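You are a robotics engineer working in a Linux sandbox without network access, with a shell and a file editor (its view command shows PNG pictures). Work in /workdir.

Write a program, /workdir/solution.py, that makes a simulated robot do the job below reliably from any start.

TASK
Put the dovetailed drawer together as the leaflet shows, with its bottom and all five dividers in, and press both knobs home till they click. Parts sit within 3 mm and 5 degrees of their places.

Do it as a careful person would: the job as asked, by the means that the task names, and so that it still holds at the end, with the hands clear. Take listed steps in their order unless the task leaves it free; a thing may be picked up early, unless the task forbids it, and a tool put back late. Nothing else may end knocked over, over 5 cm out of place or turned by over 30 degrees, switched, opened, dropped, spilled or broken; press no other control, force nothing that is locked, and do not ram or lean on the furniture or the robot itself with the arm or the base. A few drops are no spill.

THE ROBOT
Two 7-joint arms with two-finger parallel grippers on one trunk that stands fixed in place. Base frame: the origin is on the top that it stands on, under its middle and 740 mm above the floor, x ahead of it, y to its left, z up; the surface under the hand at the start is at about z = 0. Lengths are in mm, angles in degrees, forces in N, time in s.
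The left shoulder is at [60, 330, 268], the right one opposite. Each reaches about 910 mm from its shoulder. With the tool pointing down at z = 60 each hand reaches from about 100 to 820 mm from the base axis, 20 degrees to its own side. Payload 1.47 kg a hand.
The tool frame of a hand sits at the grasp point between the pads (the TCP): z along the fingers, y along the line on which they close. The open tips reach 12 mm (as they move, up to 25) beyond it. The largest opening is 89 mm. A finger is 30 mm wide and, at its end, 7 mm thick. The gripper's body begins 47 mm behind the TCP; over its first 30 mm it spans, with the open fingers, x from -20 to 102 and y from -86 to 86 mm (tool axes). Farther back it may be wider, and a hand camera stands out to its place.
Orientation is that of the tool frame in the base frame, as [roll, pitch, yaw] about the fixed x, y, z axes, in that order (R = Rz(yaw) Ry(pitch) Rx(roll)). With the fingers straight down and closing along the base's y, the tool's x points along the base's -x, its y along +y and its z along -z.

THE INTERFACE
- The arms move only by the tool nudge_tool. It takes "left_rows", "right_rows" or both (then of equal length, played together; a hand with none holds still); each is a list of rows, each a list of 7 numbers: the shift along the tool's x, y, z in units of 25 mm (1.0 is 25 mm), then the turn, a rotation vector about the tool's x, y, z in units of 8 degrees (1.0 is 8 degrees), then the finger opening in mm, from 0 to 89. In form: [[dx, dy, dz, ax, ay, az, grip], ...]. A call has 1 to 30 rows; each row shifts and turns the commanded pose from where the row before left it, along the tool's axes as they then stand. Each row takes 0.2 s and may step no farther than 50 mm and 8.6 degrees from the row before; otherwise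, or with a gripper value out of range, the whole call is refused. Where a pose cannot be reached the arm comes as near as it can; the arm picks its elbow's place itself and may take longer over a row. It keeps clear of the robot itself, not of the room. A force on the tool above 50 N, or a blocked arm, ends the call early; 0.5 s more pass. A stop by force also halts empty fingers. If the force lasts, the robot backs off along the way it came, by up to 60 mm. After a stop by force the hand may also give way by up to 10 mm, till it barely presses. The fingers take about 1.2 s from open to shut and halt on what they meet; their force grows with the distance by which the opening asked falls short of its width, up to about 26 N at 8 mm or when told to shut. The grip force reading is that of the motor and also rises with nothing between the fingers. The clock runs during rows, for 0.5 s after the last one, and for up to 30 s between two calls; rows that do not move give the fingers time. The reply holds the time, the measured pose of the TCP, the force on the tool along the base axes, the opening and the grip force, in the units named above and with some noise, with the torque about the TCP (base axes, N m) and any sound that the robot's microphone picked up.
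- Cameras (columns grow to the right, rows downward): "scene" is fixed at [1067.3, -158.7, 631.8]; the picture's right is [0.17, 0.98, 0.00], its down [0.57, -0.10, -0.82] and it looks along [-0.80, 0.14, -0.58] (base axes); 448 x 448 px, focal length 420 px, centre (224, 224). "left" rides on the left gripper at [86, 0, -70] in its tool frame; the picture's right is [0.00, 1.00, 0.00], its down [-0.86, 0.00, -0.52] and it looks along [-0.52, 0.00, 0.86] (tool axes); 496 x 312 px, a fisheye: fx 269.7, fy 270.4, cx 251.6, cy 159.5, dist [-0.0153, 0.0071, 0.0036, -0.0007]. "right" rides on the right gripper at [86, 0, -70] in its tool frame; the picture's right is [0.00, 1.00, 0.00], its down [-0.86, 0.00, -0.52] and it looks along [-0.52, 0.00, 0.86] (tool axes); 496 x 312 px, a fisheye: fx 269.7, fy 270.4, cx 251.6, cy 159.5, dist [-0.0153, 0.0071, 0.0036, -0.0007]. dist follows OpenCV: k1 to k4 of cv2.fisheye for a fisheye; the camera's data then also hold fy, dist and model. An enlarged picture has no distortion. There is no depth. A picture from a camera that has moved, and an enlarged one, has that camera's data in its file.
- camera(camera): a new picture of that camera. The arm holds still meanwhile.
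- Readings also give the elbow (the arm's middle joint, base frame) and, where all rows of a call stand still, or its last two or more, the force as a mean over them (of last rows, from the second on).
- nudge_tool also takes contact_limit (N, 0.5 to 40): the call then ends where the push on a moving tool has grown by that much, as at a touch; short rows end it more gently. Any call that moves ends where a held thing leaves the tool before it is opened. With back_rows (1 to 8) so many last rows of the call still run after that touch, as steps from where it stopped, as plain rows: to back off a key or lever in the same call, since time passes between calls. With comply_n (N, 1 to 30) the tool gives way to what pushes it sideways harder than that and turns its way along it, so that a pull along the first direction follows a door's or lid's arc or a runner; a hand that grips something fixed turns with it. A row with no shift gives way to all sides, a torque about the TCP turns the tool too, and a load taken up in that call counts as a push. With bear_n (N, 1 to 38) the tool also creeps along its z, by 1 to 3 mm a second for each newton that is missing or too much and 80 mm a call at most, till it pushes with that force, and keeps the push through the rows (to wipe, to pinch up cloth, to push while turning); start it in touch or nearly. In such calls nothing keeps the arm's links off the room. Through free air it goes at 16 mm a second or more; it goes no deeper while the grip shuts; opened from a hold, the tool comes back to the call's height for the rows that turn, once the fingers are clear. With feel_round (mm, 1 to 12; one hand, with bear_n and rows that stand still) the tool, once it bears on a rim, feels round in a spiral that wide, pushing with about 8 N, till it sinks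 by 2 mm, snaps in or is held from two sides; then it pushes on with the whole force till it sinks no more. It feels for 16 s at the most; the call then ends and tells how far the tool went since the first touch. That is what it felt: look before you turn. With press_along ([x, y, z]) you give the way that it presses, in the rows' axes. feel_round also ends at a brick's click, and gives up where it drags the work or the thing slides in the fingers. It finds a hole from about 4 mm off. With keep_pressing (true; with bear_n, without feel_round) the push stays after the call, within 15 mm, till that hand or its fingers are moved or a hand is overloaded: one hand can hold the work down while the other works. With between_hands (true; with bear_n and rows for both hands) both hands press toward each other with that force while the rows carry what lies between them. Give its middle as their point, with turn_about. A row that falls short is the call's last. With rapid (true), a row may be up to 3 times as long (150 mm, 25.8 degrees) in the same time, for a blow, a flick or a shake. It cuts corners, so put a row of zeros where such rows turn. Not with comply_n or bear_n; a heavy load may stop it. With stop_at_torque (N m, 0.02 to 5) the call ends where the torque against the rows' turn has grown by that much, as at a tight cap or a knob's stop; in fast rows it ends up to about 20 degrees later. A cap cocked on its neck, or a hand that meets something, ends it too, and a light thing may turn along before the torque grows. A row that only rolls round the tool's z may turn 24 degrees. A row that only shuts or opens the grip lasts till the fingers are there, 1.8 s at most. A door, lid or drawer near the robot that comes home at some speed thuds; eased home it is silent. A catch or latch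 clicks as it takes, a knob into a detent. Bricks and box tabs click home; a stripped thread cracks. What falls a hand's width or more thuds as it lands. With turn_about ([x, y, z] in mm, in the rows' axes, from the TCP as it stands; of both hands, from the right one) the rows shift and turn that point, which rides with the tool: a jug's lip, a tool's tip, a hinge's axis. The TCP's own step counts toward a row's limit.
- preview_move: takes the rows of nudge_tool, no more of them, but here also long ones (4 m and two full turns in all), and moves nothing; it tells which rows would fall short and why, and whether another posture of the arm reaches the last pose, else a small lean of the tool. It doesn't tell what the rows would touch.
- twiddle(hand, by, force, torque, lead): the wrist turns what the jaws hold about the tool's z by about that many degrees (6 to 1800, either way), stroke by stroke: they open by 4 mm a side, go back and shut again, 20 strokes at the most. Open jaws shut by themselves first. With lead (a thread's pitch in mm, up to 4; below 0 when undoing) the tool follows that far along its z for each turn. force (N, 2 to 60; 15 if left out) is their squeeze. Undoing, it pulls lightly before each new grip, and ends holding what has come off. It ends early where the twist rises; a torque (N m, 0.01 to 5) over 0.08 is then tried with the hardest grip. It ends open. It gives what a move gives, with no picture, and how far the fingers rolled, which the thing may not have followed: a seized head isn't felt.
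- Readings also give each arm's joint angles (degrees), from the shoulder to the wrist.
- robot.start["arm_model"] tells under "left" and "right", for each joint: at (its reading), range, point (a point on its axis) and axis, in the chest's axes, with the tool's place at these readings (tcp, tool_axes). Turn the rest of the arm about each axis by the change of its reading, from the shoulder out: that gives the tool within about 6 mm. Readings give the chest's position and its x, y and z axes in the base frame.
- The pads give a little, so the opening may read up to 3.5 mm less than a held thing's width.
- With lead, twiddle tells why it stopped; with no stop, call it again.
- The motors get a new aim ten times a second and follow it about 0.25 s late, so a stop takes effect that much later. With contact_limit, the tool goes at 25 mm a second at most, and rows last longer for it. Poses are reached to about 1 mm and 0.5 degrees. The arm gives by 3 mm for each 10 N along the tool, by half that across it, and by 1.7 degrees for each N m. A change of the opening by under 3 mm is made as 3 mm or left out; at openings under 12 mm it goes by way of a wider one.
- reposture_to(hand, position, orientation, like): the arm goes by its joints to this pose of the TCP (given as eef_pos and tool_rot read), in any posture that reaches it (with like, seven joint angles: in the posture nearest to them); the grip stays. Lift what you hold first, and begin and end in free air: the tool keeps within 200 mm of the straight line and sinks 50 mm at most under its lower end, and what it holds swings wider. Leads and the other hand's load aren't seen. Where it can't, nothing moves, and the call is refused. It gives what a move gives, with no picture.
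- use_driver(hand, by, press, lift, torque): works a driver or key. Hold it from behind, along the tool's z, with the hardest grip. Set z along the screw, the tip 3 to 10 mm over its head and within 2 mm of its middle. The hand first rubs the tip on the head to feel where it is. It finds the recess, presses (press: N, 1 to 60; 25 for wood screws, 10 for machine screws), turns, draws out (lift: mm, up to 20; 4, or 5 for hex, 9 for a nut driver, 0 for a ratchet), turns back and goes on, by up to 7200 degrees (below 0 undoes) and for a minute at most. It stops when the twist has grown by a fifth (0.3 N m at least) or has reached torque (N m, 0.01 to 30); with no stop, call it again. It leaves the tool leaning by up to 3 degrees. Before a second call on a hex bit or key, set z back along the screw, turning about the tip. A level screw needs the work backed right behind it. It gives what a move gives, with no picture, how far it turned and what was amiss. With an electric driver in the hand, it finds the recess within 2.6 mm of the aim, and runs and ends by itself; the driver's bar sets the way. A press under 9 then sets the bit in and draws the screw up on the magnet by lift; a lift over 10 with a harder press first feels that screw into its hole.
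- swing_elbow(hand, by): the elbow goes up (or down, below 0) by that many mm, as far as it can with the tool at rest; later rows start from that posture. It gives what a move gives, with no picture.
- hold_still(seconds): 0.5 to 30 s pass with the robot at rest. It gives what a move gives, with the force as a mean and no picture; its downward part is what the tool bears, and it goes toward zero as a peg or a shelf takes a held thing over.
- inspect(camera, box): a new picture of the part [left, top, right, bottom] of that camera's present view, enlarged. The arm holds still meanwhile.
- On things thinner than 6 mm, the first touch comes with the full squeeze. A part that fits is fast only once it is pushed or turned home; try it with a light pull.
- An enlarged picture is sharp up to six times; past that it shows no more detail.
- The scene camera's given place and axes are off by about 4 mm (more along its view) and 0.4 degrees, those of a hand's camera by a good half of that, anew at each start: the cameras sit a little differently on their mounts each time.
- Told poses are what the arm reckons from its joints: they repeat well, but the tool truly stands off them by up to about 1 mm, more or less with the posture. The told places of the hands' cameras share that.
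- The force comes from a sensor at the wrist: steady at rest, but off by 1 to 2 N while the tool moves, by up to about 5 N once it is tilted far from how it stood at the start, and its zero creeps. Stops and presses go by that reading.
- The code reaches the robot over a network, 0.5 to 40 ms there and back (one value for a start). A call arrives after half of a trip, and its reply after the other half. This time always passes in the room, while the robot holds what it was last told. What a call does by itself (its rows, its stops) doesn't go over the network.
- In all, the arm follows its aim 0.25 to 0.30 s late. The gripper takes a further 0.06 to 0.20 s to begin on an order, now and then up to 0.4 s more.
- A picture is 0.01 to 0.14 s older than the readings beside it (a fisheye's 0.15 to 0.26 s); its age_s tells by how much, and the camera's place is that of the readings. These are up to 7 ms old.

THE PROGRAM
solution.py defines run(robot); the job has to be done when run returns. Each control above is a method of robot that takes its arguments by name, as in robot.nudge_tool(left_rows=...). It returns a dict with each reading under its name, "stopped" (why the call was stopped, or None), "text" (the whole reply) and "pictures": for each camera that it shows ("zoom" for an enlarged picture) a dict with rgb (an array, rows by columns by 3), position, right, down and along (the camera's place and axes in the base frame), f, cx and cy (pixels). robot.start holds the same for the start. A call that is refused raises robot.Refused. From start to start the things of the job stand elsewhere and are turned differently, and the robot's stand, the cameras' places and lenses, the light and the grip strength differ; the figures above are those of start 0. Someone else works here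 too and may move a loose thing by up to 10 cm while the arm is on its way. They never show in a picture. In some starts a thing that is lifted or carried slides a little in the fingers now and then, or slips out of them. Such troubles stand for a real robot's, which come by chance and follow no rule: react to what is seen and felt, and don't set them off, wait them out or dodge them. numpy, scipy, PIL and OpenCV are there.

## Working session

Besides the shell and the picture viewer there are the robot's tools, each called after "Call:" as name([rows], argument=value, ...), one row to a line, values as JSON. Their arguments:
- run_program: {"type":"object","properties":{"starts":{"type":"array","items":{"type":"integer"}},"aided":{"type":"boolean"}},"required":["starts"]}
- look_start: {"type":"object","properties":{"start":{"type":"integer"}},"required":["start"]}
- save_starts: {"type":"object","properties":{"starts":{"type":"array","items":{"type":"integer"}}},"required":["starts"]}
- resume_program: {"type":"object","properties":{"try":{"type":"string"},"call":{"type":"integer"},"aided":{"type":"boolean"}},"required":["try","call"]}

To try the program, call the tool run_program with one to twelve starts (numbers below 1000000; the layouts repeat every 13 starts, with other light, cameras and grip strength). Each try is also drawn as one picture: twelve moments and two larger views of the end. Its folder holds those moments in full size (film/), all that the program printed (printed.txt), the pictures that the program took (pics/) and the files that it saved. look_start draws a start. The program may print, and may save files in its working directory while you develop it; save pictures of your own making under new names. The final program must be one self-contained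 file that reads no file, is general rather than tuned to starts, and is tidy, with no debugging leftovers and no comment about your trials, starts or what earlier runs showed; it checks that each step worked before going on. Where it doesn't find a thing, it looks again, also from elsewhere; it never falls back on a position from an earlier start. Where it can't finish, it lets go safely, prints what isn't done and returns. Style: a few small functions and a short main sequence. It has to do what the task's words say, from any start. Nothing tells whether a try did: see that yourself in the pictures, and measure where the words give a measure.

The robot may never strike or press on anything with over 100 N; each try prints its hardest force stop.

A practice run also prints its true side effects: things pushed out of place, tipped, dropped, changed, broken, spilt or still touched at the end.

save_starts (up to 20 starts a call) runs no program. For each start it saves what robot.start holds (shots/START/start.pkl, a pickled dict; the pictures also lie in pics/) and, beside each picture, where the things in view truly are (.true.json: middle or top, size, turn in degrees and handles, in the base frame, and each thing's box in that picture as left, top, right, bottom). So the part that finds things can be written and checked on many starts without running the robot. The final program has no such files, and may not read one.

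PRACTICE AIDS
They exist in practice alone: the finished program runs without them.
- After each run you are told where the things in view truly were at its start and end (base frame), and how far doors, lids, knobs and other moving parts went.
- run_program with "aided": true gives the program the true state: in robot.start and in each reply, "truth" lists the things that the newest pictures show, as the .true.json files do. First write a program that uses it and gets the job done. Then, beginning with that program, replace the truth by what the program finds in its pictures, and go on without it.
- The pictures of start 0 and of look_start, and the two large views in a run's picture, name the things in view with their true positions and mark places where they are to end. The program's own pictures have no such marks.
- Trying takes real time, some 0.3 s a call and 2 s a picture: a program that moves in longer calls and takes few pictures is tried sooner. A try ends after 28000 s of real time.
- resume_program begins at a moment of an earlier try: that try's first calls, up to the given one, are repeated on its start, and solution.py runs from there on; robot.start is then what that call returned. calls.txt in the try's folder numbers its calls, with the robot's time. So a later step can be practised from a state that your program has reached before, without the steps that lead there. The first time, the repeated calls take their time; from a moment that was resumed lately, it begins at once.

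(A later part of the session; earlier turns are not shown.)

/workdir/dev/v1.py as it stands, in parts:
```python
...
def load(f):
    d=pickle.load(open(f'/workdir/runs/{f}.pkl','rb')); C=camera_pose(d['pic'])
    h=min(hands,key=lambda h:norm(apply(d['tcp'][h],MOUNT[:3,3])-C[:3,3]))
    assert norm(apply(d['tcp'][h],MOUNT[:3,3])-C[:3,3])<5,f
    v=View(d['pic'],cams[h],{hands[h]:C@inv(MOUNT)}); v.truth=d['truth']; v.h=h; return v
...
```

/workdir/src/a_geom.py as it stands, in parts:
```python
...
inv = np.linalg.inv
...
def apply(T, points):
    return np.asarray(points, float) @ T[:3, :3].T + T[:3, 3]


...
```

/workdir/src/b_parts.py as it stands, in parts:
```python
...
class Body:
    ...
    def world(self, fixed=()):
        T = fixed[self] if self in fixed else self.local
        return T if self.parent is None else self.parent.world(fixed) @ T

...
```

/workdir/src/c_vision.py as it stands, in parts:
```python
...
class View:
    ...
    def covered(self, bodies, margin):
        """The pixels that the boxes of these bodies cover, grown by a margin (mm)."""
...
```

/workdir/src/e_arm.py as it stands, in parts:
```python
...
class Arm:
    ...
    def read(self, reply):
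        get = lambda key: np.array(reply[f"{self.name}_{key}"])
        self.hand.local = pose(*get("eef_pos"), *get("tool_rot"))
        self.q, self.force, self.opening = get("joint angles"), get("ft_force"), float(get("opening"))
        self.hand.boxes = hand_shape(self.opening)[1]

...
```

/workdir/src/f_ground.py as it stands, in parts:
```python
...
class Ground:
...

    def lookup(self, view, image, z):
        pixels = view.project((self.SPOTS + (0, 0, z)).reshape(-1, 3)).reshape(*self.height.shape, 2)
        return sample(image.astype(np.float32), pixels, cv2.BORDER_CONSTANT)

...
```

```bash
cd /workdir && cat src/h_find.py src/i_job.py
```

```text
# ---------------------------------------------------------------- finding the parts

PITCH = 3
SPOTS = np.stack(np.meshgrid(np.arange(-150, 800, PITCH), np.arange(-650, 750, PITCH), 0, indexing="ij"), -1)[:, :, 0]


def wood_at(views, z, known):
    """A map of where wood is at the height z: there it shows in nearly all the views."""
    total, count = np.zeros((2, *SPOTS.shape[:2]), np.float32)
    for view in views:
        wood = np.maximum(np.clip((view.warmth() - 0.12) / 0.3, 0, 1), view.picture["rgb"][..., 0] > 250)
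        pixels = view.project((SPOTS + (0, 0, z)).reshape(-1, 3)).reshape(*total.shape, 2)
        value = sample(wood.astype(np.float32), pixels)
        steep = norm(SPOTS - view.picture["position"], axis=2) < 1.6 * view.picture["position"][2]
        seen = view.inside(pixels) & steep & ~np.isnan(value)
        total[seen] += (1 - value[seen]) ** 2
        count += seen
    wood = np.clip(1 - total / np.sqrt(count + 1) * 2, 0, 1) * np.minimum(count / 2, 1)
    for part in known:
        wood[(abs(apply(inv(part.world()), SPOTS)[..., :2]) < np.array(part.size[:2]) / 2 + 8).all(-1)] = 0
    return wood


def bars(wood, length, count):
    """Poses of the strips in the map that are most like a lone bar of this length."""
    reach = int(length / 2 / PITCH) + 10
    cells = np.moveaxis(np.indices((2 * reach + 1, 2 * reach + 1, 1))[..., 0] - reach, 0, -1) * PITCH
    scores = []
    for yaw in range(0, 180, 3):
        x, y = abs(apply(pose(rz=-yaw), cells)[..., :2]).transpose(2, 0, 1) - np.array([length / 2, 0])[:, None, None]
        zones = ((x < -4) & (y < 4), 1), ((x < 0) & (abs(y - 17) < 3), -0.7), ((abs(x - 14) < 9) & (y < 4), -0.4)
        scores.append(cv2.filter2D(wood, -1, sum(zone * weight / zone.sum() for zone, weight in zones)))
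    best, yaws, found = np.max(scores, 0), np.argmax(scores, 0) * 3, []
    while len(found) < count and best.max() > 0.3:
        peak = np.unravel_index(np.argmax(best), best.shape)
        found.append(pose(*SPOTS[peak], rz=yaws[peak]))
        best[(abs(apply(inv(found[-1]), SPOTS)[..., :2]) < (length / 2, 14)).all(-1)] = 0
    return found


def blobs(wood, count):
    """Poses of the patches in the map that are most like a lone thing of a knob's size."""
    score = ndimage.gaussian_filter(wood, 6 / PITCH) - 1.5 * ndimage.gaussian_filter(wood, 20 / PITCH)
    peaks = (score == ndimage.maximum_filter(score, 9)) & (score > 0.08)
    return [pose(*spot) for spot in SPOTS[peaks][np.argsort(-score[peaks])[:count]]]


def nearest(views, body, count=8):
    return sorted(views, key=lambda view: norm(view.picture["position"] - body.world()[:3, 3]))[:count]


def best_fit(views, bodies, guesses, unsure, search):
    """Try (part, pose) guesses; returns the best as (score, part), with that part left at its fitted pose."""
    tried, results = {part: part.local for part, _ in guesses}, []
    others = [b for b in bodies if not any(b.rides(part) for part in tried)]
    for part, T in guesses:
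        part.local = T
        found = fit(nearest(views, part), others + [b for b in bodies if b.rides(part)], {part: unsure}, search)
        results.append((np.mean(list(found.values())), part, part.local))
        part.local = tried[part]
    score, part, local = max(results, key=lambda result: result[0], default=(0, None, None))
    if score > SURE:
        part.local = local
    return score, part


def search_for(cell, views, parts):
    """Find one of these like parts anywhere in the views. Returns it, or None."""
    part, known = parts[0], [p for p in cell.parts if not any(p.rides(q) for q in parts)]
    if part.name == "knob":
        places = [T @ pose(rz=yaw) @ Knob.LYING for T in blobs(wood_at(views, 12, known), 5) for yaw in range(0, 360, 45)]
        unsure = 4, 4, 0, 0, 0, 15
    else:
        lead = max((p for p in cell.parts if p.rides(part)), key=lambda p: p.size[2])
        middle = inv(part.world()) @ lead.world()
        wood = wood_at(views, middle[2, 3] + lead.size[2] - 12, known)
        places = [T @ pose(rz=flip) @ pose(*-middle[:2, 3]) for T in bars(wood, lead.size[0], 4) for flip in (0, 180)]
        unsure = 6, 4, 0, 0, 0, 2
    score, part = best_fit(views, cell.bodies, [(p, T) for p in parts for T in places], unsure, 10)
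    return part if score > SURE else None


def calibrate(cell, views, boards):
    """Find how the cameras truly sit on the hands, from the same boards seen from many places."""
    free = {board: (2, 2, 0, 0, 0, 1) for board in boards}
    free.update({arm.camera: (2, 2, 2, 0.3, 0.3, 0.3) for arm in cell.arms})
    fit(views, cell.bodies, free, 4)


SURE = 0.35


# ---------------------------------------------------------------- the drawer and where to build it

TILT = 40


class Kit:
    """The parts of the drawer, each with its seat in the drawer."""

    def __init__(self):
        self.drawer = Body("drawer")
        self.front, self.back = make_front(), make_back()
        self.sides = [make_side("left side", -1), make_side("right side", 1)]
        self.rack, (self.bottom, *self.dividers) = make_rack()
        self.knobs = [Knob(), Knob()]
        self.boards = [self.front, *self.sides, self.back]
        self.parts = self.boards + [self.rack, self.bottom] + self.dividers + self.knobs
        seats = [pose(y=-9)] + [pose(x, SIDE_Y, rz=90) for x in (-SIDE_X, SIDE_X)] + [pose(0, BACK_Y, 12), None]
        seats += [pose(0, 0, 10, rx=-90)] + [pose(0, y, 12) for y in LONG_Y]
        seats += [pose(SHORT_X[k], np.mean(LONG_Y), 12, rz=90) for k in (1, 0, 2)]
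        seats += [pose(x, -35.5, HOLE_Z, rz=90) for x in (-HOLE_X, HOLE_X)]
        for part, seat in zip(self.parts, seats):
            part.seat = seat
            part.local = pose(x=-3000) if part.parent is None else part.local


def raised(T, height):
    return pose(z=height) @ T


def grasps(part):
    """Tool poses on the part; the end of a board that lies under the camera stays in its view."""
    if part.name == "knob":
        return [inv(Knob.LYING) @ pose(-3, 0, 27.5) @ DOWN]
    length, _, height = part.size
    shift = 0 if part.name == "front" else max(0, length / 2 - 76)
    depth = {"front": 31, "long divider": 18, "short divider": 18}.get(part.name, 22)
    flips = (0,) if "side" in part.name else (0, 180)
    return [pose(rz=flip) @ pose(-shift, 0, height + 25 - depth) @ DOWN for flip in flips]


def seats(part):
    """The poses in the drawer that are equally right for the part."""
    alike = part.name not in ("front", "left side", "right side", "knob")
    return [part.seat, part.seat @ pose(rz=180)] if alike else [part.seat]


def clearance(part):
    """The opening with which to come over a part, and how far above it to come first."""
    return part.size[1] + (12 if part.name == "knob" else 18), 40 if part.name == "bottom" else 130


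def tilted(site, angle):
    """The drawer's pose when it is tipped over the outer lower edge of its front."""
    return site @ pose(y=-18) @ pose(rx=angle) @ pose(y=18)


def backing(x):
    """The pose of the shut fingers that stand behind the back."""
    return pose(x, BACK_Y + 22, 43, rz=-90) @ DOWN


def way_in(site, part, seat, grasp):
    """The tool's poses from the part's seat outward."""
    if part.name == "bottom":
        return [tilted(site, TILT) @ pose(y=y) @ seat @ grasp for y in (0, 160)] + [
            tilted(site, TILT) @ pose(0, 175, 50) @ seat @ grasp]
    T = site @ seat @ grasp
    if part.name == "knob":
        out = site @ pose(y=-25) @ seat @ grasp
        return [T, out, raised(out, 110)]
    return [T, raised(T, 130)]


def way_up(part, grasp):
    T = part.world() @ grasp
    return [T, raised(T, clearance(part)[1])]


def helping(site, part, kit):
    """The ways in which the other hand can hold the drawer meanwhile, each as (poses, opening)."""
    if part.name == "bottom":
        holds = [kit.front.seat @ grasp for grasp in grasps(kit.front)]
        return [([tilted(site, TILT) @ T, site @ T, raised(site @ T, 130)], 36) for T in holds]
    if part.name == "knob":
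        T = site @ backing(part.seat[0, 3])
        return [([T, raised(T, 130)], 0)]
    return []


def options(cell, kit, site, part, bodies, picks):
    """All ways to bring the part to its seat, as (cost, arm, grasp, seat, the other hand's poses)."""
    found = []
    for (arm, grasp, pick_cost) in picks:
        aids = [(*arm.other.plan(poses, opening, bodies=bodies, other_q=arm.home), poses)
                for poses, opening in helping(site, part, kit)] or [(0, [arm.other.home], None)]
        aid_cost, aid_path, aid = min(aids, key=lambda a: a[0])
        for seat in seats(part) if aid_cost < HOPELESS else ():
            cost, _ = arm.plan(way_in(site, part, seat, grasp), part.size[1] + 6, bodies=bodies, other_q=aid_path[0])
            found.append((pick_cost + aid_cost + cost, arm, grasp, seat, aid))
    return sorted(found, key=lambda option: option[0]) or [(1e4, None, None, None, None)]


def ways_to_pick(cell, part, bodies):
    """The usable grasps of the part where it stands, as (arm, grasp, cost)."""
    others = [b for b in bodies if b is not part]
    picks = [(arm, grasp, arm.plan(way_up(part, grasp), clearance(part)[0], bodies=others, other_q=arm.other.home)[0])
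             for arm in cell.arms for grasp in grasps(part)]
    least = min(cost for _, _, cost in picks)
    return [pick for pick in picks if pick[2] < min(least + 40, HOPELESS)]


def free_room(cell, bodies):
    """A map of the distance to the table's edge, or to the nearest thing on it."""
    ground = cell.ground
    free = ground.table & (ground.height < 20)
    for body in bodies:
        for low, high in body.boxes:
            local = apply(inv(body.world()), ground.SPOTS)[..., :2]
            free &= ~((local > low[:2] - 5) & (local < high[:2] + 5)).all(-1)
    return ground.CELL * (ndimage.distance_transform_edt(free) - ndimage.distance_transform_edt(~free))


def choose_site(cell, kit):
    """A free place for the drawer at which the arms can do every step."""
    fixed = [cell.stand, cell.top, kit.rack]
    standing = [p for p in kit.parts if p is not kit.front and p not in kit.knobs]
    patch = lambda xs, ys: np.array([(x, y, 0) for x in xs for y in ys], float)
    foot, ahead = patch(np.linspace(-112, 112, 9), np.linspace(-18, 146, 7)), patch((-70, -35, 0, 35, 70), (-70, -45, 165))
    now, later = free_room(cell, standing), free_room(cell, [kit.rack])
    middles, ranked = patch(range(100, 600, 20), range(-400, 420, 20)), []
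    for yaw in range(0, 360, 15):
        turn = pose(rz=yaw) @ pose(y=-64)
        room = cell.ground.at(now, middles[:, None] + apply(turn, foot)).min(1)
        spare = cell.ground.at(later, middles[:, None] + apply(turn, ahead)).min(1)
        knobs = sum((abs(apply(inv(turn), k.world()[:3, 3] - middles)[:, :2] - (0, 64)) < (145, 115)).all(1) for k in kit.knobs)
        wrists = [middles[:, None] + apply(turn, [(0, -s * 250 + 100, 0)]) for s in (1, -1)]
        reach = [[abs(norm(w[:, 0, :2] - arm.chain.point[0, :2], axis=1) - 330) for arm in cell.arms] for w in wrists]
        strain = np.minimum(reach[0][0] + reach[1][1], reach[0][1] + reach[1][0])
        cost = np.maximum(35 - room, 0) / 4 + np.maximum(15 - spare, 0) / 5 + 2 * knobs + strain / 80
        ranked += [(c, pose(*m) @ turn) for c, m in zip(cost[room > 10], middles[room > 10])]
    checks = [kit.bottom, kit.knobs[0], kit.knobs[1], *kit.sides, kit.back, kit.dividers[0], kit.dividers[-1], kit.front]
    scene = {p: fixed + (standing if p in kit.boards[:3] else kit.dividers if p is kit.bottom else []) for p in checks}
    picks = {p: ways_to_pick(cell, p, fixed) for p in checks}
    picks.update({k: [(arm, grasps(k)[0], 0) for arm in cell.arms] for k in kit.knobs})
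    best, tried = (np.inf, None), []
    for cost, site in sorted(ranked, key=lambda entry: entry[0]):
        if len(tried) == 14 or cost + 8 > best[0]:
            break
        if all(gap(site, T)[0] > 50 or gap(site, T)[1] > 25 for T in tried):
            tried.append(site)
            for part in checks:
                if cost < best[0]:
                    others = [b for b in scene[part] if b is not part]
                    cost += options(cell, kit, site, part, others, picks[part])[0][0] - min(p[2] for p in picks[part])
            best = min(best, (cost, site), key=lambda entry: entry[0])
    if best[1] is None:
        raise Trouble("there is no room to build the drawer")
    return best[1]


def take_stock(cell, kit):
    """Survey the table and find every part."""
    cell.survey()
    cell.parts = kit.parts
    for part in (kit.rack, kit.front, kit.back):
        search_for(cell, cell.views, [part])
    first = search_for(cell, cell.views, kit.sides)
    search_for(cell, cell.views, [side for side in kit.sides if side is not first])
    calibrate(cell, cell.views, kit.boards + [kit.rack])
    for knob in kit.knobs:
        search_for(cell, cell.views, [knob])
    cell.ground = Ground(cell.room, cell.views, kit.parts)
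```

```bash
cd /workdir && cat dev/load.py dev/dbg.py dev/fake.py dev/truth.py dev/sv.py dev/t6.py dev/h1.py; ls runs; ls runs/014_start27 | head; cat runs/014_start27/printed.txt | head -60
```

```text
import glob
for _f in sorted(glob.glob('/workdir/src/[a-z]_*.py'))+['/workdir/dev/dbg.py']:
    exec(compile(open(_f).read(),_f,'exec'))
"""development helpers (not part of the final program)"""
import pickle, sys, glob
from PIL import Image
np.set_printoptions(precision=2, suppress=True, linewidth=170)
def overlay(view, bodies, shown=None, k=2):
    im=cv2.resize(view.picture['rgb'],None,fx=k,fy=k,interpolation=cv2.INTER_CUBIC).copy()
    for b in shown or bodies:
        if not b.size: continue
        t=Trace(view,b,bodies,1)
        for p,a in zip(t.pixels,t.along):
            q=(p+0.5)*k-0.5
            cv2.line(im,tuple(np.rint((q-a*1.2)*16).astype(int)),tuple(np.rint((q+a*1.2)*16).astype(int)),(0,255,0),1,cv2.LINE_AA,4)
    return im
def tile(ims,nc,name='pics/m.png'):
    h=max(i.shape[0] for i in ims); w=max(i.shape[1] for i in ims)
    W=np.zeros((h*((len(ims)+nc-1)//nc),w*nc,3),np.uint8)
    for k,i in enumerate(ims): W[h*(k//nc):h*(k//nc)+i.shape[0],w*(k%nc):w*(k%nc)+i.shape[1]]=i
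    Image.fromarray(W).save(name)
def six(T): return np.r_[T[:3,3],Rotation.from_matrix(T[:3,:3]).as_euler('xyz',degrees=True)]
def true_pose(t):
    c=t['centre']; n=t['name']; yaw=t['yaw']+(90 if 'side' in n else 0)
    return pose(c[0],c[1],t['foot_top_z'][0],rz=yaw)
"""kinematic stand-in for the robot, to test planning offline"""
class Fake:
    class Refused(Exception): pass
    def __init__(s,start):
        s.start=start; s.r=dict(start); s.r['stopped']=None; s.r['text']=''; s.n=0
        s.ch={h:Chain(start['arm_model'][h],np.array(start['chest position'])) for h in('left','right')}
    def set(s,h,q):
        T=s.ch[h].links(np.array([q]))[0,7]; s.r[h+'_joint angles']=q; s.r[h+'_eef_pos']=T[:3,3]; s.r[h+'_tool_rot']=six(T)[3:]
    def hold_still(s,seconds): return s.r
    def reposture_to(s,hand,position,orientation,like): s.set(hand,like); s.n+=1; return s.r
    def nudge_tool(s,left_rows=None,right_rows=None,**k):
        for h,rows in(('left',left_rows),('right',right_rows)):
            if not rows: continue
            q=np.array([s.r[h+'_joint angles']]); T=s.ch[h].links(q)[0,7]
            for r in rows:
                S=pose(*(np.array(r[:3])*25)); S[:3,:3]=Rotation.from_rotvec(np.array(r[3:6])*8,degrees=True).as_matrix(); T=T@S
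                q,ok=s.ch[h].solve(T,q,6)
            s.set(h,q[0]); s.r[h+'_opening']=rows[-1][6]
        return s.r
    def camera(s,camera): return s.start
import pickle,glob,json,numpy as np
def layout(s):
    """union of true things of layout s%13"""
    L=s%13; out=[]
    def add(ts):
        for t in ts:
            if not any(o['name']==t['name'] and np.linalg.norm(np.subtract(o['centre'],t['centre']))<6 for o in out): out.append(t)
    for f in glob.glob(f'/workdir/shots/{L}/pics/*.true.json'):
        d=json.load(open(f)); add(d if isinstance(d,list) else d.get('things',d.get('truth')))
    for f in glob.glob(f'/workdir/runs/013_start{L+13}/v_*.pkl'): add(pickle.load(open(f,'rb'))['truth'])
    return out
exec(open('/workdir/dev/load.py').read()); exec(open('/workdir/dev/fake.py').read()); exec(open('/workdir/dev/truth.py').read())
import time
def survey_of(d):
    st=pickle.load(open(f'/workdir/runs/{d}/start.pkl','rb')); c=Cell(Fake(st)); A={a.name:a for a in c.arms}
    c.views=[View(p,A[h].camera,{A[n].hand:T for n,T in H.items()}) for p,h,H in pickle.load(open(f'/workdir/runs/{d}/views.pkl','rb'))]
    for v in c.views:
        for a in c.arms: a.hand.boxes=hand_shape(89)[1]
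        v.prepare([c.stand]+[a.hand for a in c.arms],[(p[:3],p[3]) for a in c.arms for p in a.tubes[:4]])
    return c
def gmap(g,k=3,views=()):
    im=np.dstack([g.height/280*255,g.table*120,(g.at(g.walls,g.SPOTS)<0)*255 if hasattr(g,'walls') else g.height*0]).astype(np.uint8)[::-1,::-1]
    im=cv2.resize(im,None,fx=k,fy=k,interpolation=0)
    for v in views:
        p=v.picture['position']; cv2.circle(im,(int((795-p[1])/10*k),int((895-p[0])/10*k)),3,(255,255,255),-1)
    return im
import os; os.environ['OPENBLAS_NUM_THREADS']='1'
exec(open('/workdir/dev/sv.py').read())
NAMES={'front':'oak drawer front','left side':'left drawer side','right side':'right drawer side','back':'drawer back','rack':'divider rack'}
def stocked(d,s):
    c=survey_of(f'{d}_start{s}'); kit=Kit(); c.parts=kit.parts; f=f'/tmp/stock_{d}_{s}.pkl'
    if os.path.exists(f):
        for p,T in zip(kit.parts+[a.camera for a in c.arms],pickle.load(open(f,'rb'))): p.local=T
        c.ground=Ground(c.room,c.views,kit.parts)
    else:
        c.survey=lambda:None; take_stock(c,kit); pickle.dump([p.local for p in kit.parts+[a.camera for a in c.arms]],open(f,'wb'))
    for a in c.arms: c.robot.set(a.name,a.home); a.read(c.robot.r); a.aim=a.hand.local
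    return c,kit
def draw(c,kit,site):
    im=gmap(c.ground,4)
    P=lambda p:np.array([((795-q[1])/10*4,(895-q[0])/10*4) for q in p]).astype(np.int32)
    for p in kit.parts:
        for T,col in((p.world(),(255,255,0)),)+(((site@p.seat,(255,255,255)),) if p.seat is not None and p.name!='bottom' else ()):
            lo,hi=p.boxes[0]; cv2.polylines(im,[P(apply(T,[(lo[0],lo[1],0),(hi[0],lo[1],0),(hi[0],hi[1],0),(lo[0],hi[1],0)]))],True,col)
    return im[60:420,60:560]
if __name__=='__main__':
    ims=[]
    for s in map(int,sys.argv[3:]):
        t=time.time(); c,kit=stocked(sys.argv[2],s); t1=time.time(); site=choose_site(c,kit); t2=time.time()
        out=[]; gone=[]
        for p in kit.parts[:3]+[kit.bottom,kit.back]+kit.dividers+kit.knobs:
            bodies=[b for b in c.bodies if b not in gone and b is not p and b not in kit.knobs]; pk=ways_to_pick(c,p,bodies); o=options(c,kit,site,p,bodies,pk)[0]; gone.append(p)
            out.append(f"{o[1].name[0] if o[1] else '-'}{min([x[2] for x in pk],default=999):.0f}/{o[0]:.0f}")
        print(s,round(t1-t),round(t2-t1),six(site)[[0,1,5]],*out); ims.append(draw(c,kit,site))
    tile(ims,3,sys.argv[1])
import time
def run(robot):
    c=Cell(robot); log=open('log.txt','w')
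    call=c.call
    def traced(tool,**a):
        r=call(tool,**a); print(tool,r['time'],r['stopped'],r['text'][:300].replace('\n',' | ') if tool!='hold_still' else '',file=log); return r
    c.call=traced
    t=time.process_time()
    try: c.survey()
    except Trouble as e: print('TROUBLE',e)
    pickle.dump([(v.picture,v.camera.parent.name,{b.name:T for b,T in v.hands.items()}) for v in c.views],open('views.pkl','wb'))
    pickle.dump(robot.start,open('start.pkl','wb'))
    print(len(c.views),'views, cpu',time.process_time()-t); log.close()
002_start9
003_start9
004_start9
005_start9
006_start9
007_start9
008_start9
009_start9
010_start9
011_start9
012_start9
013_start13
013_start14
013_start15
013_start16
013_start17
013_start18
013_start19
013_start20
013_start21
013_start23
013_start24
013_start25
014_start26
014_start27
014_start28
014_start29
014_start30
014_start31
014_start32
014_start33
014_start34
014_start35
014_start36
014_start38
calls.txt
film
film.png
log.txt
pics
printed.txt
solution.py
start.pkl
views.pkl
20 views, cpu 11.575698051
```

View /workdir/start0/pics/000_scene.png

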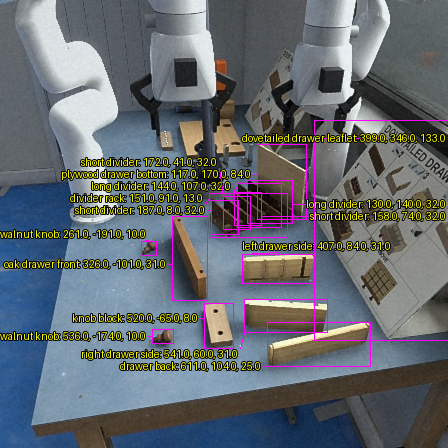

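```bash
cd /workdir && cat dev/e8.py; cat dev/lib0.py; python3 -c "
import json,glob
d=json.load(open('shots/9/pics/000_scene.true.json'))
print(json.dumps(d)[:2500])"; ls runs/012_start9 runs/012_start9/pics; cat runs/012_start9/printed.txt | head -40
```

```text
import time
def run(robot):
    b=Bot(robot); r=robot.start
    C={h:Chain(r['arm_model'][h],np.array(r['chest position'])) for h in('left','right')}
    known={}
    def note(rr):
        for t in rr.get('truth') or []:
            if 'divider' in t['name'] and 'rack' not in t['name'] or 'knob' in t['name'] and 'block' not in t['name'] or 'hinge' in t['name']: continue
            o=known.get(t['name'])
            if o and np.linalg.norm(np.subtract(o['centre'],t['centre']))>4 and t['name']!=b.held: print('MOVED',t['name'],o['centre'],o['yaw'],'->',t['centre'],t['yaw'],t['tilt'],'t',rr['time'])
            known[t['name']]=t
    b.held=None; note(r)
    def best(h,T):
        c=C[h];q,ok=c.solve(T,c.seeds(T)); q0=np.array(b.last[h+'_joint angles']); s=c.strain(q)+1e3*~ok+abs(q-q0).max(1)/300; return q[s.argmin()],s.min()
    def go(h,T):
        q,s=best(h,T); q0=np.array(b.last[h+'_joint angles']); n=int(abs(q-q0).max()//90)+1
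        for k in range(1,n+1):
            qq=q0+(q-q0)*k/n; P=C[h].links(qq[None])[0,7]
            try:
                b.last=robot.reposture_to(hand=h,position=P[:3,3].tolist(),orientation=Rot.from_matrix(P[:3,:3]).as_euler('xyz',degrees=True).tolist(),like=qq.tolist())
                b.cmd[h]=P
                if b.last['stopped']: print('STOPPED',b.last['stopped']); b.cmd[h]=b.tcp(h); return False
            except robot.Refused as e: print('refused',h,e,qq); return False
        return True
    def look(h,name):
        b.last=robot.hold_still(seconds=0.5); rr=robot.camera(camera=h); note(rr)
        pickle.dump({k:v for k,v in rr.items()},open(name+'.pkl','wb')); return rr
    f=known['oak drawer front']; rack=known.get('divider rack') or known['plywood drawer bottom']
    cen=lambda *n: np.mean([known[k]['centre'] for k in n],0)
    park={'left':pose([230,420,380],down(30)),'right':pose([230,-420,380],down(-30))}
    if f['centre'][1]>200: park['left']=pose([330,430,400],down(0)); park['right']=pose([330,-330,380],down(0))
    pickle.dump(r,open('v_start.pkl','wb'))
    spots={'left':[cen('plywood drawer bottom','short divider' if 0 else 'oak drawer front'),np.array(rack['centre'])],'right':[cen('oak drawer front','left drawer side'),cen('drawer back','left drawer side','right drawer side')]}
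    if f['centre'][1]>200: spots={'left':[spots['right'][1],spots['right'][0],np.array([200,200,0])],'right':[np.array([250,130,0]),np.array([350,250,0])]}
    go('right',park['right'])
    for h in('left','right'):
        for i,p in enumerate(spots[h]):
            yaw=np.degrees(np.arctan2(p[1]-(330 if h=='left' else -330),p[0]-60)); yaw=np.clip(yaw,-50,50)*0.6
            go(h,view([p[0],p[1],0],yaw,88,420)); look(h,f'v_{h}{i}')
        go(h,park[h])
    h='right' if f['centre'][1]<200 else 'left'
    for name,dy,z in(('left drawer side',90,66),('drawer back',0,54),('right drawer side',90,66)):
        t=known[name]; c=t['centre']; yaw=t['yaw']+dy
        if name=='drawer back': yaw=min((yaw,yaw+180),key=lambda y:best(h,pose([c[0],c[1],170],down(y)))[1])
        go(h,pose([c[0],c[1],300],down(yaw))); b.move(h,pose([c[0],c[1],190],down(yaw)),grip=34,wait=2); look(h,'h_'+name[:5].strip())
        t=known[name]; c=t['centre']; yaw=yaw+((t['yaw']+dy-yaw+90)%180-90)
        b.move(h,pose([c[0],c[1],190],down(yaw)),pose([c[0],c[1],z],down(yaw)),wait=1); b.move(h,grip=0,wait=2); b.held=name
        ok=b.move(h,pose([c[0],c[1],190],down(yaw)))
        def inhand(tag):
            rr=look(h,'g_'+name[:5].strip()+tag); t=known[name]
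            print(name,tag,'in hand',(inv(b.tcp(h))@[*t['centre'],1])[:3].round(0),'tilt',t['tilt'],'open',b.last[h+'_opening'],b.last[h+'_finger_force'])
        inhand('0')
        m=np.array(f['centre'])
        ok=ok and b.move(h,pose([(c[0]+m[0])/2,(c[1]+m[1])/2,190],down(yaw+20)),pose([c[0],c[1],190],down(yaw)))
        inhand('1')
        if ok: b.move(h,pose([c[0],c[1],z+10],down(yaw))); b.move(h,pose([c[0],c[1],z-2],down(yaw)),step=4,contact_limit=4)
        b.move(h,grip=34,wait=2); b.move(h,pose([c[0],c[1],190],down(yaw))); look(h,'x'); b.held=None
    note(robot.camera(camera='scene'))
import numpy as np, pickle, json
from PIL import Image
from scipy.spatial.transform import Rotation as Rot
np.set_printoptions(precision=2, suppress=True, linewidth=160)

def pose(p=(0,0,0), R=None):
    T=np.eye(4); T[:3,3]=p
    if R is not None: T[:3,:3]=R
    return T
def rot(axis,deg): return Rot.from_euler(axis,deg,degrees=True).as_matrix()
def down(yaw=0, pitch=0):
    "tool pointing down, camera looking along base direction yaw"
    return rot('z',yaw)@np.diag([-1.,1,-1])@rot('y',pitch)
inv=np.linalg.inv

class Bot:
    def __init__(s,robot):
        s.robot=robot; s.last=robot.start
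        s.cmd={h:s.tcp(h) for h in('left','right')}
        s.grip={h:min(89,s.last[h+'_opening']) for h in('left','right')}
        s.n=0
    def tcp(s,h):
        return pose(s.last[h+'_eef_pos'],Rot.from_euler('xyz',s.last[h+'_tool_rot'],degrees=True).as_matrix())
    def rows(s,A,B,grip,step=40,turn=8,n=None):
        d=B[:3,3]-A[:3,3]; rv=Rot.from_matrix(A[:3,:3].T@B[:3,:3]).as_rotvec()
        n=n or max(1,int(np.ceil(max(np.linalg.norm(d)/step,np.degrees(np.linalg.norm(rv))/turn))))
        out=[];R=A[:3,:3]
        for i in range(n):
            out.append([*(R.T@d/n/25),*(np.degrees(rv)/n/8),grip]); R=R@Rot.from_rotvec(rv/n).as_matrix()
        return [[float(x) for x in r] for r in out]
    def move(s,h,*Ts,grip=None,step=40,turn=8,wait=0,**kw):
        if grip is not None: s.grip[h]=grip
        rows=[];A=s.cmd[h]
        for B in Ts:
            rows+=s.rows(A,B,s.grip[h],step,turn);A=B
        rows+=[[0,0,0,0,0,0,s.grip[h]]]*wait
        for i in range(0,len(rows),30):
            s.last=s.robot.nudge_tool(**{h+'_rows':rows[i:i+30]},**kw)
            if s.last['stopped']:
                print('STOP',s.last['stopped']); s.cmd[h]=s.tcp(h); return False
        s.cmd[h]=A
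        return True
    def report(s,h,tag=''):
        T=s.tcp(h);E=inv(s.cmd[h])@T
        print(tag,h,'t',s.last['time'],'pos',T[:3,3],'err',T[:3,3]-s.cmd[h][:3,3],np.degrees(Rot.from_matrix(E[:3,:3]).as_rotvec()),'F',s.last[h+'_ft_force'],'M',s.last[h+'_ft_torque'],'open',s.last[h+'_opening'],s.last[h+'_finger_force'],'q',s.last[h+'_joint angles'])
    def shot(s,cam,box=None,name=None):
        r=s.robot.camera(camera=cam) if box is None else s.robot.inspect(camera=cam,box=[float(b) for b in box])
        p=r['pictures'][cam if box is None else 'zoom']
        if name:
            pickle.dump(dict(pic=p,tcp={h:s.tcp(h) for h in s.cmd},truth=r.get('truth')),open(name+'.pkl','wb'))
            Image.fromarray(p['rgb']).save(name+'.png')
        return p
def thing(r,name,i=0):
    return [t for t in r['truth'] if t['name']==name][i]
CAM=pose([86,0,-70],np.array([[0,1,0],[-0.856,0,-0.517],[-0.517,0,0.856]]).T)
def view(target,yaw,elev,dist):
    "tool pose so that the camera looks at target along yaw, elev below the horizon"
    pitch=elev-58.9
    R=down(yaw,0)@rot('y',pitch)
    al=R@CAM[:3,2]
    if abs(np.degrees(np.arcsin(-al[2]))-elev)>1 and elev<=90:
        R=down(yaw,0)@rot('y',-pitch); al=R@CAM[:3,2]
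    c=np.array(target)-dist*al
    return pose(c-R@CAM[:3,3],R)
{"time_s": 0.0, "things": [{"name": "oak drawer front", "centre": [179.0, -53.0, 31.0], "size": [232.0, 62.0, 18.0], "yaw": -67.0, "tilt": 90, "foot_top_z": [0.0, 62.0], "box": [155, 233, 260, 287]}, {"name": "left drawer side", "centre": [314.0, -213.0, 31.0], "size": [14.0, 152.0, 62.0], "yaw": -78.0, "tilt": 0, "foot_top_z": [0.0, 62.0], "box": [268, 170, 292, 240]}, {"name": "right drawer side", "centre": [368.0, -271.0, 31.0], "size": [14.0, 152.0, 62.0], "yaw": -85.0, "tilt": 0, "foot_top_z": [0.0, 62.0], "box": [295, 150, 313, 220]}, {"name": "drawer back", "centre": [330.0, -378.0, 25.0], "size": [193.0, 12.0, 50.0], "yaw": 6.0, "tilt": 0, "foot_top_z": [0.0, 50.0], "box": [338, 161, 363, 244]}, {"name": "plywood drawer bottom", "centre": [426.0, 214.0, 84.0], "size": [193.0, 143.0, 5.0], "yaw": -80.0, "tilt": 93, "foot_top_z": [12.0, 155.0], "box": [41, 126, 142, 169]}, {"name": "long divider", "centre": [358.0, 202.0, 32.0], "size": [188.0, 5.0, 40.0], "yaw": -80.0, "tilt": 0, "foot_top_z": [12.0, 52.0], "box": [59, 175, 143, 195]}, {"name": "long divider", "centre": [393.0, 208.0, 32.0], "size": [188.0, 5.0, 40.0], "yaw": -80.0, "tilt": 0, "foot_top_z": [12.0, 52.0], "box": [58, 162, 142, 182]}, {"name": "short divider", "centre": [252.0, 183.0, 32.0], "size": [117.0, 5.0, 40.0], "yaw": -80.0, "tilt": 0, "foot_top_z": [12.0, 52.0], "box": [76, 219, 132, 235]}, {"name": "short divider", "centre": [287.0, 189.0, 32.0], "size": [117.0, 5.0, 40.0], "yaw": -80.0, "tilt": 0, "foot_top_z": [12.0, 52.0], "box": [75, 205, 131, 221]}, {"name": "short divider", "centre": [322.0, 196.0, 32.0], "size": [117.0, 5.0, 40.0], "yaw": -80.0, "tilt": 0, "foot_top_z": [12.0, 52.0], "box": [75, 191, 130, 207]}, {"name":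 "walnut knob", "centre": [275.0, 30.0, 10.0], "size": [25.0, 25.0, 37.0], "yaw": -97.0, "tilt": 75, "foot_top_z": [-9.0, 29.0], "box": [166, 215, 181, 230]}, {"name": "walnut knob", "centre": [365.0, 60.0, 10.0], "size": [25.0, 25.0, 37.0], "yaw": -161.0, "tilt": 75, "foot_top_z": [-7.0, 27.0], "box": [157, 180, 168, 196]}, {"name": "dovetailed drawer leaflet", "centre": [581.0, -94.0, 133.0], "size": [420.0, 193.0, 265.0], "yaw": -88.0, "tilt": 0, "foot_top_z": [0.0, 265.0], "box": [131, 19, 328, 148]}, {"name": "divider rack", "centre": [340.0, 199.0, 13.0], "size": [92.0, 216.0, 26.0], "yaw": -80.0, "tilt": 0, "foot_top_z": [0.0, 26.0], "box": [83, 159, 128, 243]}, {"name": "cup hinge", "centre": [395.0, 397.0, 38.0], "size": [60.0, 35.0, 76.0], "y
runs/012_start9:
calls.txt
film
film.png
pics
printed.txt
sB_0.pkl
sB_0.png
sB_1.pkl
sB_1.png
sB_2.pkl
sB_2.png
sD_0.pkl
sD_0.png
solution.py

runs/012_start9/pics:
059_scene.json
059_scene.png
070_zoom.json
070_zoom.png
071_zoom.json
071_zoom.png
072_zoom.json
072_zoom.png
074_zoom.json
074_zoom.png
dict_keys(['stopped', 'text', 'time', 'left_eef_pos', 'left_tool_rot', 'left_ft_force', 'left_ft_torque', 'left_opening', 'left_finger_force', 'left_joint angles', 'left_elbow', 'right_eef_pos', 'right_tool_rot', 'right_ft_force', 'right_ft_torque', 'right_opening', 'right_finger_force', 'right_joint angles', 'right_elbow', "right joints allow a turn about the tool's z of", 'chest position', 'chest axes', 'truth', 'pictures', 'arm_model'])
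want [ 26.51 -31.1   -9.71 158.82  99.76  80.51 104.54] maxd 260.7388636512578 dt 7.0 wall 7.833874225616455
 right t 74.7 pos [303.8 -19.3 375.1] err [ 0.6   0.31 -0.32] [-0.15  0.2   0.36] F [0.2, 0.1, -0.9] M [0.04, -0.01, -0.01] open 13.9 27.7 q [26.7, -30.7, -9.9, 158.5, 99.5, 80.7, 104.8]
every row is in reach
right hand would fall short: row 10, 11, 12, 13, 14, 15, 16, 17, 18, 19, 20, 21, 22, 23 (row 10: joint 7 at its end (1 is at the shoulder); short by 0.0 mm and 7.0 degrees; another posture of the arm reaches the last pose)
want [ 23.15 -30.85  -6.83 158.86 100.35  82.12  59.78] maxd 45.11670784637585 dt 1.7000000000000028 wall 1.6628658771514893
 right t 77.3 pos [303.1 -19.6 375.5] err [-0.1   0.01  0.08] [-0.    0.16  0.12] F [-0.2, 0.1, -0.7] M [0.04, 0.0, -0.06] open 13.9 28.0 q [23.4, -31.1, -7.0, 158.9, 100.2, 81.8, 60.1]
want [ 24.95 -30.96  -8.38 158.82 100.03  81.26  14.66] maxd 45.442656459674076 dt 1.7000000000000028 wall 1.4975028038024902
 right t 79.0 pos [303.4 -19.8 374.9] err [ 0.2  -0.19 -0.52] [ 0.02 -0.24  0.18] F [-0.3, 0.1, -0.4] M [0.0, 0.0, -0.06] open 13.9 28.1 q [24.5, -30.6, -8.2, 158.8, 100.1, 81.8, 14.5]
want [ 22.08 -30.8   -5.92 158.87 100.53  82.62 -30.11] maxd 44.6125158718321 dt 1.5999999999999943 wall 1.5207762718200684
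 right t 80.6 pos [303.6 -19.8 375.9] err [ 0.4  -0.19  0.48] [-0.14  0.13 -0.16] F [-0.1, 0.6, -0.3] M [-0.01, -0.01, -0.04] open 13.9 28.2 q [22.7, -31.0, -6.4, 158.8, 100.3, 82.1, -30.1]
want [ 22.44 -30.84  -6.22 158.87 100.47  82.45 -75.13] maxd 45.02638320075764 dt 1.7000000000000028 wall 1.683748722076416
 right t 82.3 pos [303.4 -19.6 375.4] err [ 0.2   0.01 -0.02] [-0.21 -0.16  0.05] F [-0.2, 0.5, -0.7] M [0.04, 0.0, -0.04] open 13.9 28.4 q [20.9, -30.8, -4.9, 158.8, 100.5, 83.0, -74.8]
want [ 24.95 -30.96  -8.38 158.82 100.03  81.26  14.66] maxd 89.4573435403259 dt 3.0 wall 2.717301368713379
 right t 85.3 pos [303.4 -19.6 376.2] err [0.2  0.01 0.78] [-0.1   0.08  0.01] F [-0.2, 0.0, -0.3] M [-0.02, -0.01, -0.06] open 13.9 28.1 q [24.5, -31.1, -8.0, 158.8, 100.0, 81.3, 14.9]
```

```bash
cd /workdir && df -h . | tail -1; du -sh runs; head -12 runs/014_start27/calls.txt | cut -c1-220; ls runs/014_start27/pics | head; cat runs/012_start9/pics/070_zoom.json; cat dev/v5.py; sed -n 1,8p runs/014_start27/log.txt
```

```text
/dev/vda        252G  2.0G   80G   3% /
546M	runs
1 1.4 s nudge_tool
2 2.4 s hold_still
3 2.4 s camera
4 3.4 s nudge_tool
5 4.4 s hold_still
6 4.4 s camera
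7 6.3 s reposture_to
8 8.6 s reposture_to
9 10.4 s reposture_to
10 12.2 s reposture_to
11 13.2 s hold_still
12 13.2 s camera
000_left.json
000_left.png
000_right.json
000_right.png
000_scene.json
000_scene.png
003_right.json
003_right.png
006_left.json
006_left.png
{"position": [-140.4, -88.4, 1010.6], "right": [0.023, -0.9997, 0.0], "down": [-0.9241, -0.0213, -0.3816], "along": [0.3815, 0.0088, -0.9243], "f": 2822.1, "cx": 590.3, "cy": 649.0, "age_s": 0.118}exec(open('/workdir/dev/load.py').read())
ims=[]
for s in (0,8):
    r=pickle.load(open(f'shots/{s}/start.pkl','rb'))
    p=r['pictures']['scene']; v=View(p,Body('c',local=camera_pose(p)),{})
    im=cv2.resize(p['rgb'],None,fx=2,fy=2)
    for h in('left','right'):
        c=Chain(r['arm_model'][h],np.array(r['chest position']))
        if s==0: print(c.point-c.point[0],c.axis,c.range.T,c.tool)
        M=c.links(np.array([r[h+'_joint angles']]))[0]
        P=c.point
        S=[]
        for link,a,b,rad,n in((0,P[1]*(1,1,0),P[1],65,4),(1,P[1],P[2],62,5),(2,P[2],P[3],70,2),(3,P[3],P[5],55,6),(5,P[5],P[6]+(0,0,-97),55,2),(5,P[6]+(0,0,-97),P[6],48,3)):
            S+=[(apply(M[link],a+(b-a)*t),rad) for t in np.linspace(0,1,n)]
        hh,t=44.5,12.4
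        G=[(x,k*(hh+5.5),t-z,6) for x in(-9,9) for z in(5,17,29) for k in(-1,1)]+[(0,k*(hh+16),t-45,13) for k in(-1,1)]+[(0,k*(hh+26),t-68,16) for k in(-1,1)]+[(0,y,-70,23) for y in(-28,0,28)]+[(0,15,-105,40),(0,-15,-105,40),(86,0,-70,22),(55,0,-95,22),(-55,0,-110,22)]
        S+=[(apply(M[7],g[:3]),g[3]) for g in G]
        for q,rad in S:
            u=v.project([q])[0]*2; cv2.circle(im,tuple(u.astype(int)),int(2*rad*p['f']/apply(v.frame(),q)[2]),(255,0,0),1,cv2.LINE_AA)
    for z in range(0,700,50):
        q=np.array([0,0,z]);u=v.project([q])[0]*2; cv2.circle(im,tuple(u.astype(int)),int(2*20*p['f']/apply(v.frame(),q)[2]),(0,255,0),1,cv2.LINE_AA)
    ims.append(im[:600])
tile(ims,2)
nudge_tool 1.4 None time: 1.4 | left_eef_pos: [316.9, 47.8, 370.5] | left_tool_rot: [179.9, -0.1, -179.9] | left_ft_force: [0.0, -0.1, 0.0] | left_ft_torque: [0.01, 0.01, 0.0] | left_opening: 88.8 | left_finger_force: 0.0 | left_joint angles: [41.8, -18.1, 4.8, 111.9, 1.5, 86.3, -133.7] | left_elbow: [25.9, 354.1, 563.1] | right_eef_pos
hold_still 2.4 None 
nudge_tool 3.4 None time: 3.4 | left_eef_pos: [316.9, 47.8, 370.5] | left_tool_rot: [179.9, -0.1, -179.9] | left_ft_force: [0.0, 0.1, -0.1] | left_mean force: [-0.04, 0.0, 0.02] | left_ft_torque: [-0.02, 0.01, 0.0] | left_opening: 88.8 | left_finger_force: 0.2 | left_joint angles: [41.8, -18.1, 4.8, 111.9, 1.5, 86.3, -133.7] | left_elbo
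hold_still 4.4 None 
reposture_to 6.3 None time: 6.3 | left_eef_pos: [316.9, 47.9, 370.5] | left_tool_rot: [179.9, -0.1, -179.9] | left_ft_force: [0.1, 0.1, 0.0] | left_ft_torque: [-0.02, 0.02, 0.0] | left_opening: 88.8 | left_finger_force: 0.0 | left_joint angles: [41.8, -18.1, 4.8, 111.9, 1.5, 86.3, -133.7] | left_elbow: [25.9, 354.1, 563.1] | right_eef_pos
reposture_to 8.6 None time: 8.6 | left_eef_pos: [325.8, 68.6, 382.6] | left_tool_rot: [-168.2, 6.9, -132.6] | left_ft_force: [0.1, 0.0, 0.1] | left_ft_torque: [-0.01, 0.01, 0.0] | left_opening: 88.8 | left_finger_force: 0.1 | left_joint angles: [59.7, -29.2, -7.4, 121.9, -12.7, 76.9, -78.6] | left_elbow: [17.0, 418.2, 549.0] | right_eef_p
reposture_to 10.4 None time: 10.4 | left_eef_pos: [329.3, 65.0, 376.2] | left_tool_rot: [-159.1, -11.6, -92.2] | left_ft_force: [-0.2, 0.0, 0.0] | left_ft_torque: [0.0, -0.02, 0.0] | left_opening: 88.8 | left_finger_force: 0.1 | left_joint angles: [75.9, -40.1, -18.8, 132.5, -25.5, 66.3, -24.7] | left_elbow: [40.0, 480.0, 524.1] | right_ee
reposture_to 12.2 None time: 12.2 | left_eef_pos: [306.3, 28.9, 344.9] | left_tool_rot: [-179.8, -31.0, -50.7] | left_ft_force: [0.2, 0.5, 0.1] | left_ft_torque: [-0.05, 0.03, -0.04] | left_opening: 88.8 | left_finger_force: 0.0 | left_joint angles: [93.9, -50.0, -31.4, 142.5, -38.8, 56.0, 30.0] | left_elbow: [100.0, 523.1, 491.2] | right_
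```

```bash
cd /workdir && python3 - <<'E'
from PIL import Image
import glob
fs=['runs/012_start9/sB_0.png','runs/012_start9/sB_1.png','runs/012_start9/sB_2.png','runs/012_start9/sD_0.png']
ims=[Image.open(f) for f in fs]; print([i.size for i in ims])
W=Image.new('RGB',(1000,900))
for k,i in enumerate(ims):
    i.thumbnail((500,450)); W.paste(i,(500*(k%2),450*(k//2)))
W.save('pics/m.png')
E
```

```text
[(448, 448), (448, 448), (448, 448), (448, 448)]
```

View /workdir/pics/m.png

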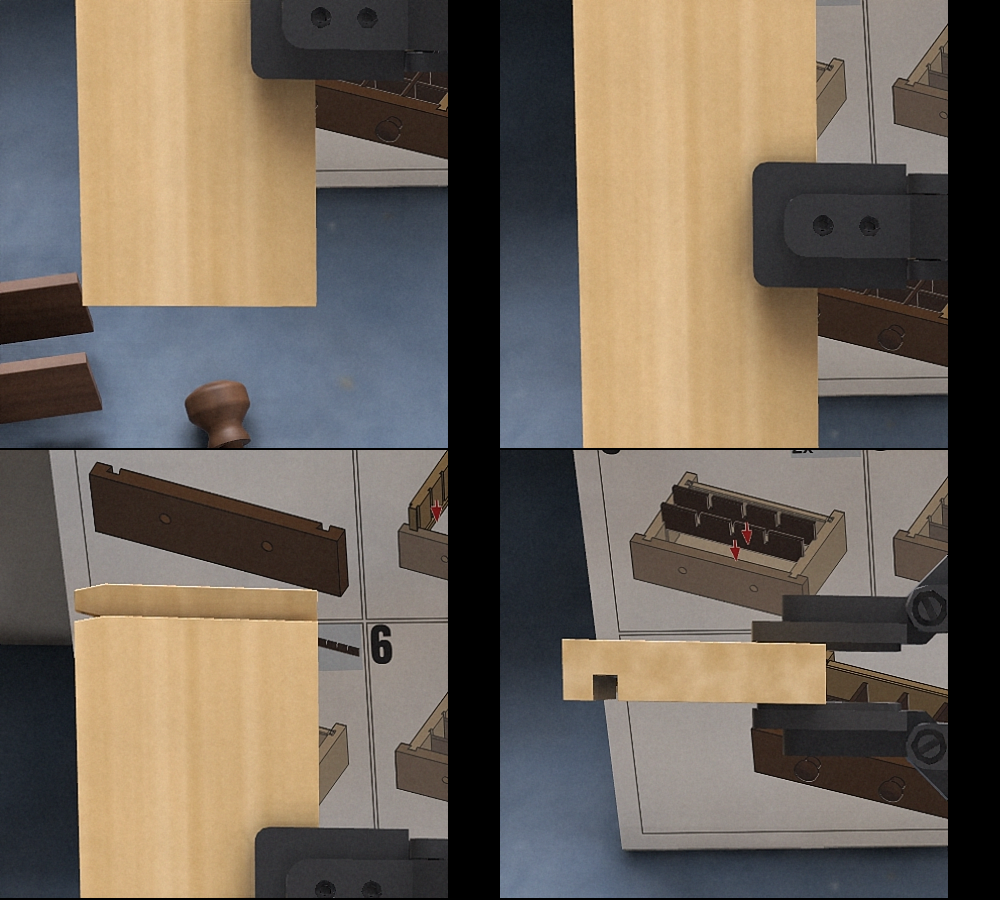

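```bash
cd /workdir && python3 - <<'E'
import re
p='src/f_ground.py'; s=open(p).read()
s=s.replace('''        for view in views:
            warmth, behind = view.warmth(), view.covered(known, 7)
            clear = ndimage.binary_opening((warmth < 0.11) | behind, iterations=2)
            for z in (0, 15, 30, 45, 60, 80, 100, 130, 160, 200, 240):
                self.height[(self.lookup(view, clear, z) > 0.5) & (self.height > z)] = z
''','''        beside = self.under(known, 18)
        for view in views:
            warmth, behind = view.warmth(), view.covered(known, 7)
            clear, known_clear = (ndimage.binary_opening((warmth < 0.11) | mask, iterations=2) for mask in (False, behind))
            for z in (0, 15, 30, 45, 60, 80, 100, 130, 160, 200, 240):
                empty = self.lookup(view, clear + 0.4 * known_clear, z) > np.where(beside, 0.2, 0.7)
                self.height[empty & (self.height > z)] = z
''')
s=s.replace('''    def lookup(''','''    def under(self, bodies, margin):
        """The spots that lie under these bodies, or no more than the margin beside them."""
        mask = np.zeros(self.height.shape, bool)
        for body in bodies:
            local = apply(inv(body.world()), self.SPOTS + body.world()[:3, 3] * (0, 0, 1))[..., :2]
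            for low, high in body.boxes:
                mask |= ((local > low[:2] - margin) & (local < high[:2] + margin)).all(-1)
        return mask

    def lookup(''')
open(p,'w').write(s)
p='src/i_job.py'; s=open(p).read()
s=s.replace('''    free = ground.table & (ground.height < 20)
    for body in bodies:
        for low, high in body.boxes:
            local = apply(inv(body.world()), ground.SPOTS)[..., :2]
            free &= ~((local > low[:2] - 5) & (local < high[:2] + 5)).all(-1)
''','''    free = ground.table & (ground.height < 20) & ~ground.under(bodies, 5)
''')
open(p,'w').write(s)
E
export OPENBLAS_NUM_THREADS=1; time python3 dev/t6.py pics/m.png 014 27 28 29 30 31 32 33 34 35 36 38
```

```text
27 1 6 [ 380. -124.    0.] l0/0 r1/1 r1/1 l0/1 r1/1 l0/0 r0/0 r0/0 r0/0 r0/0 r0/1 l0/540
28 1 8 [ 320. -104.    0.] r0/0 r1/1 r1/1 l0/1 r1/1 l0/0 l0/0 l1/1 r0/0 r3/3 r4/6 r0/0
29 1 5 [ 263.44  -18.18 -165.  ] l0/0 r0/0 r1/2 r0/3 r3/3 l0/0 r0/0 r0/0 r0/0 r0/0 r0/605 l1/3
30 1 4 [263.44 -61.82 -15.  ] l0/0 r1/2 l0/0 l0/2 r0/0 l0/0 l0/0 l0/0 r0/0 r0/0 r0/3 r1/1
31 1 6 [ 340. -144.    0.] l0/0 r0/0 r0/0 l0/1 r0/0 l0/0 r0/0 r0/0 r0/0 r0/0 r45/47 r17/17
32 2 13 [ 263.44  -38.18 -165.  ] l0/0 r0/0 r1/2 r0/2 r0/0 l0/0 l0/0 r0/0 r0/0 r0/0 l1/2 -999/10000
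33 1 6 [320. -64.   0.] l0/0 r1/1 r1/1 l0/1 r0/0 l0/0 r0/0 r0/0 r0/0 r0/0 r0/2 -999/10000
34 1 7 [340.  56.   0.] l1/1 l5/5 l0/0 l2/3 l0/0 l1/1 r0/0 l3/3 l2/2 r0/0 r0/1 -999/10000
35 1 4 [ 303.44  -18.18 -165.  ] l0/0 r1/1 r1/1 r0/2 r0/0 l0/0 l0/0 l0/0 r0/0 r0/0 l0/1 l0/2
36 2 3 [ 380. -104.    0.] l0/0 r1/1 r1/1 l0/1 r0/0 l0/0 r0/0 r0/0 r0/0 r0/0 r13/13 r0/1
38 1 4 [303.44 -81.82 -15.  ] l0/0 l0/0 r1/1 l0/1 r0/0 l0/0 r1/1 r0/0 r0/0 r0/0 r0/2 r0/0
real	2m26.376s
user	2m25.288s
sys	0m0.795s
```

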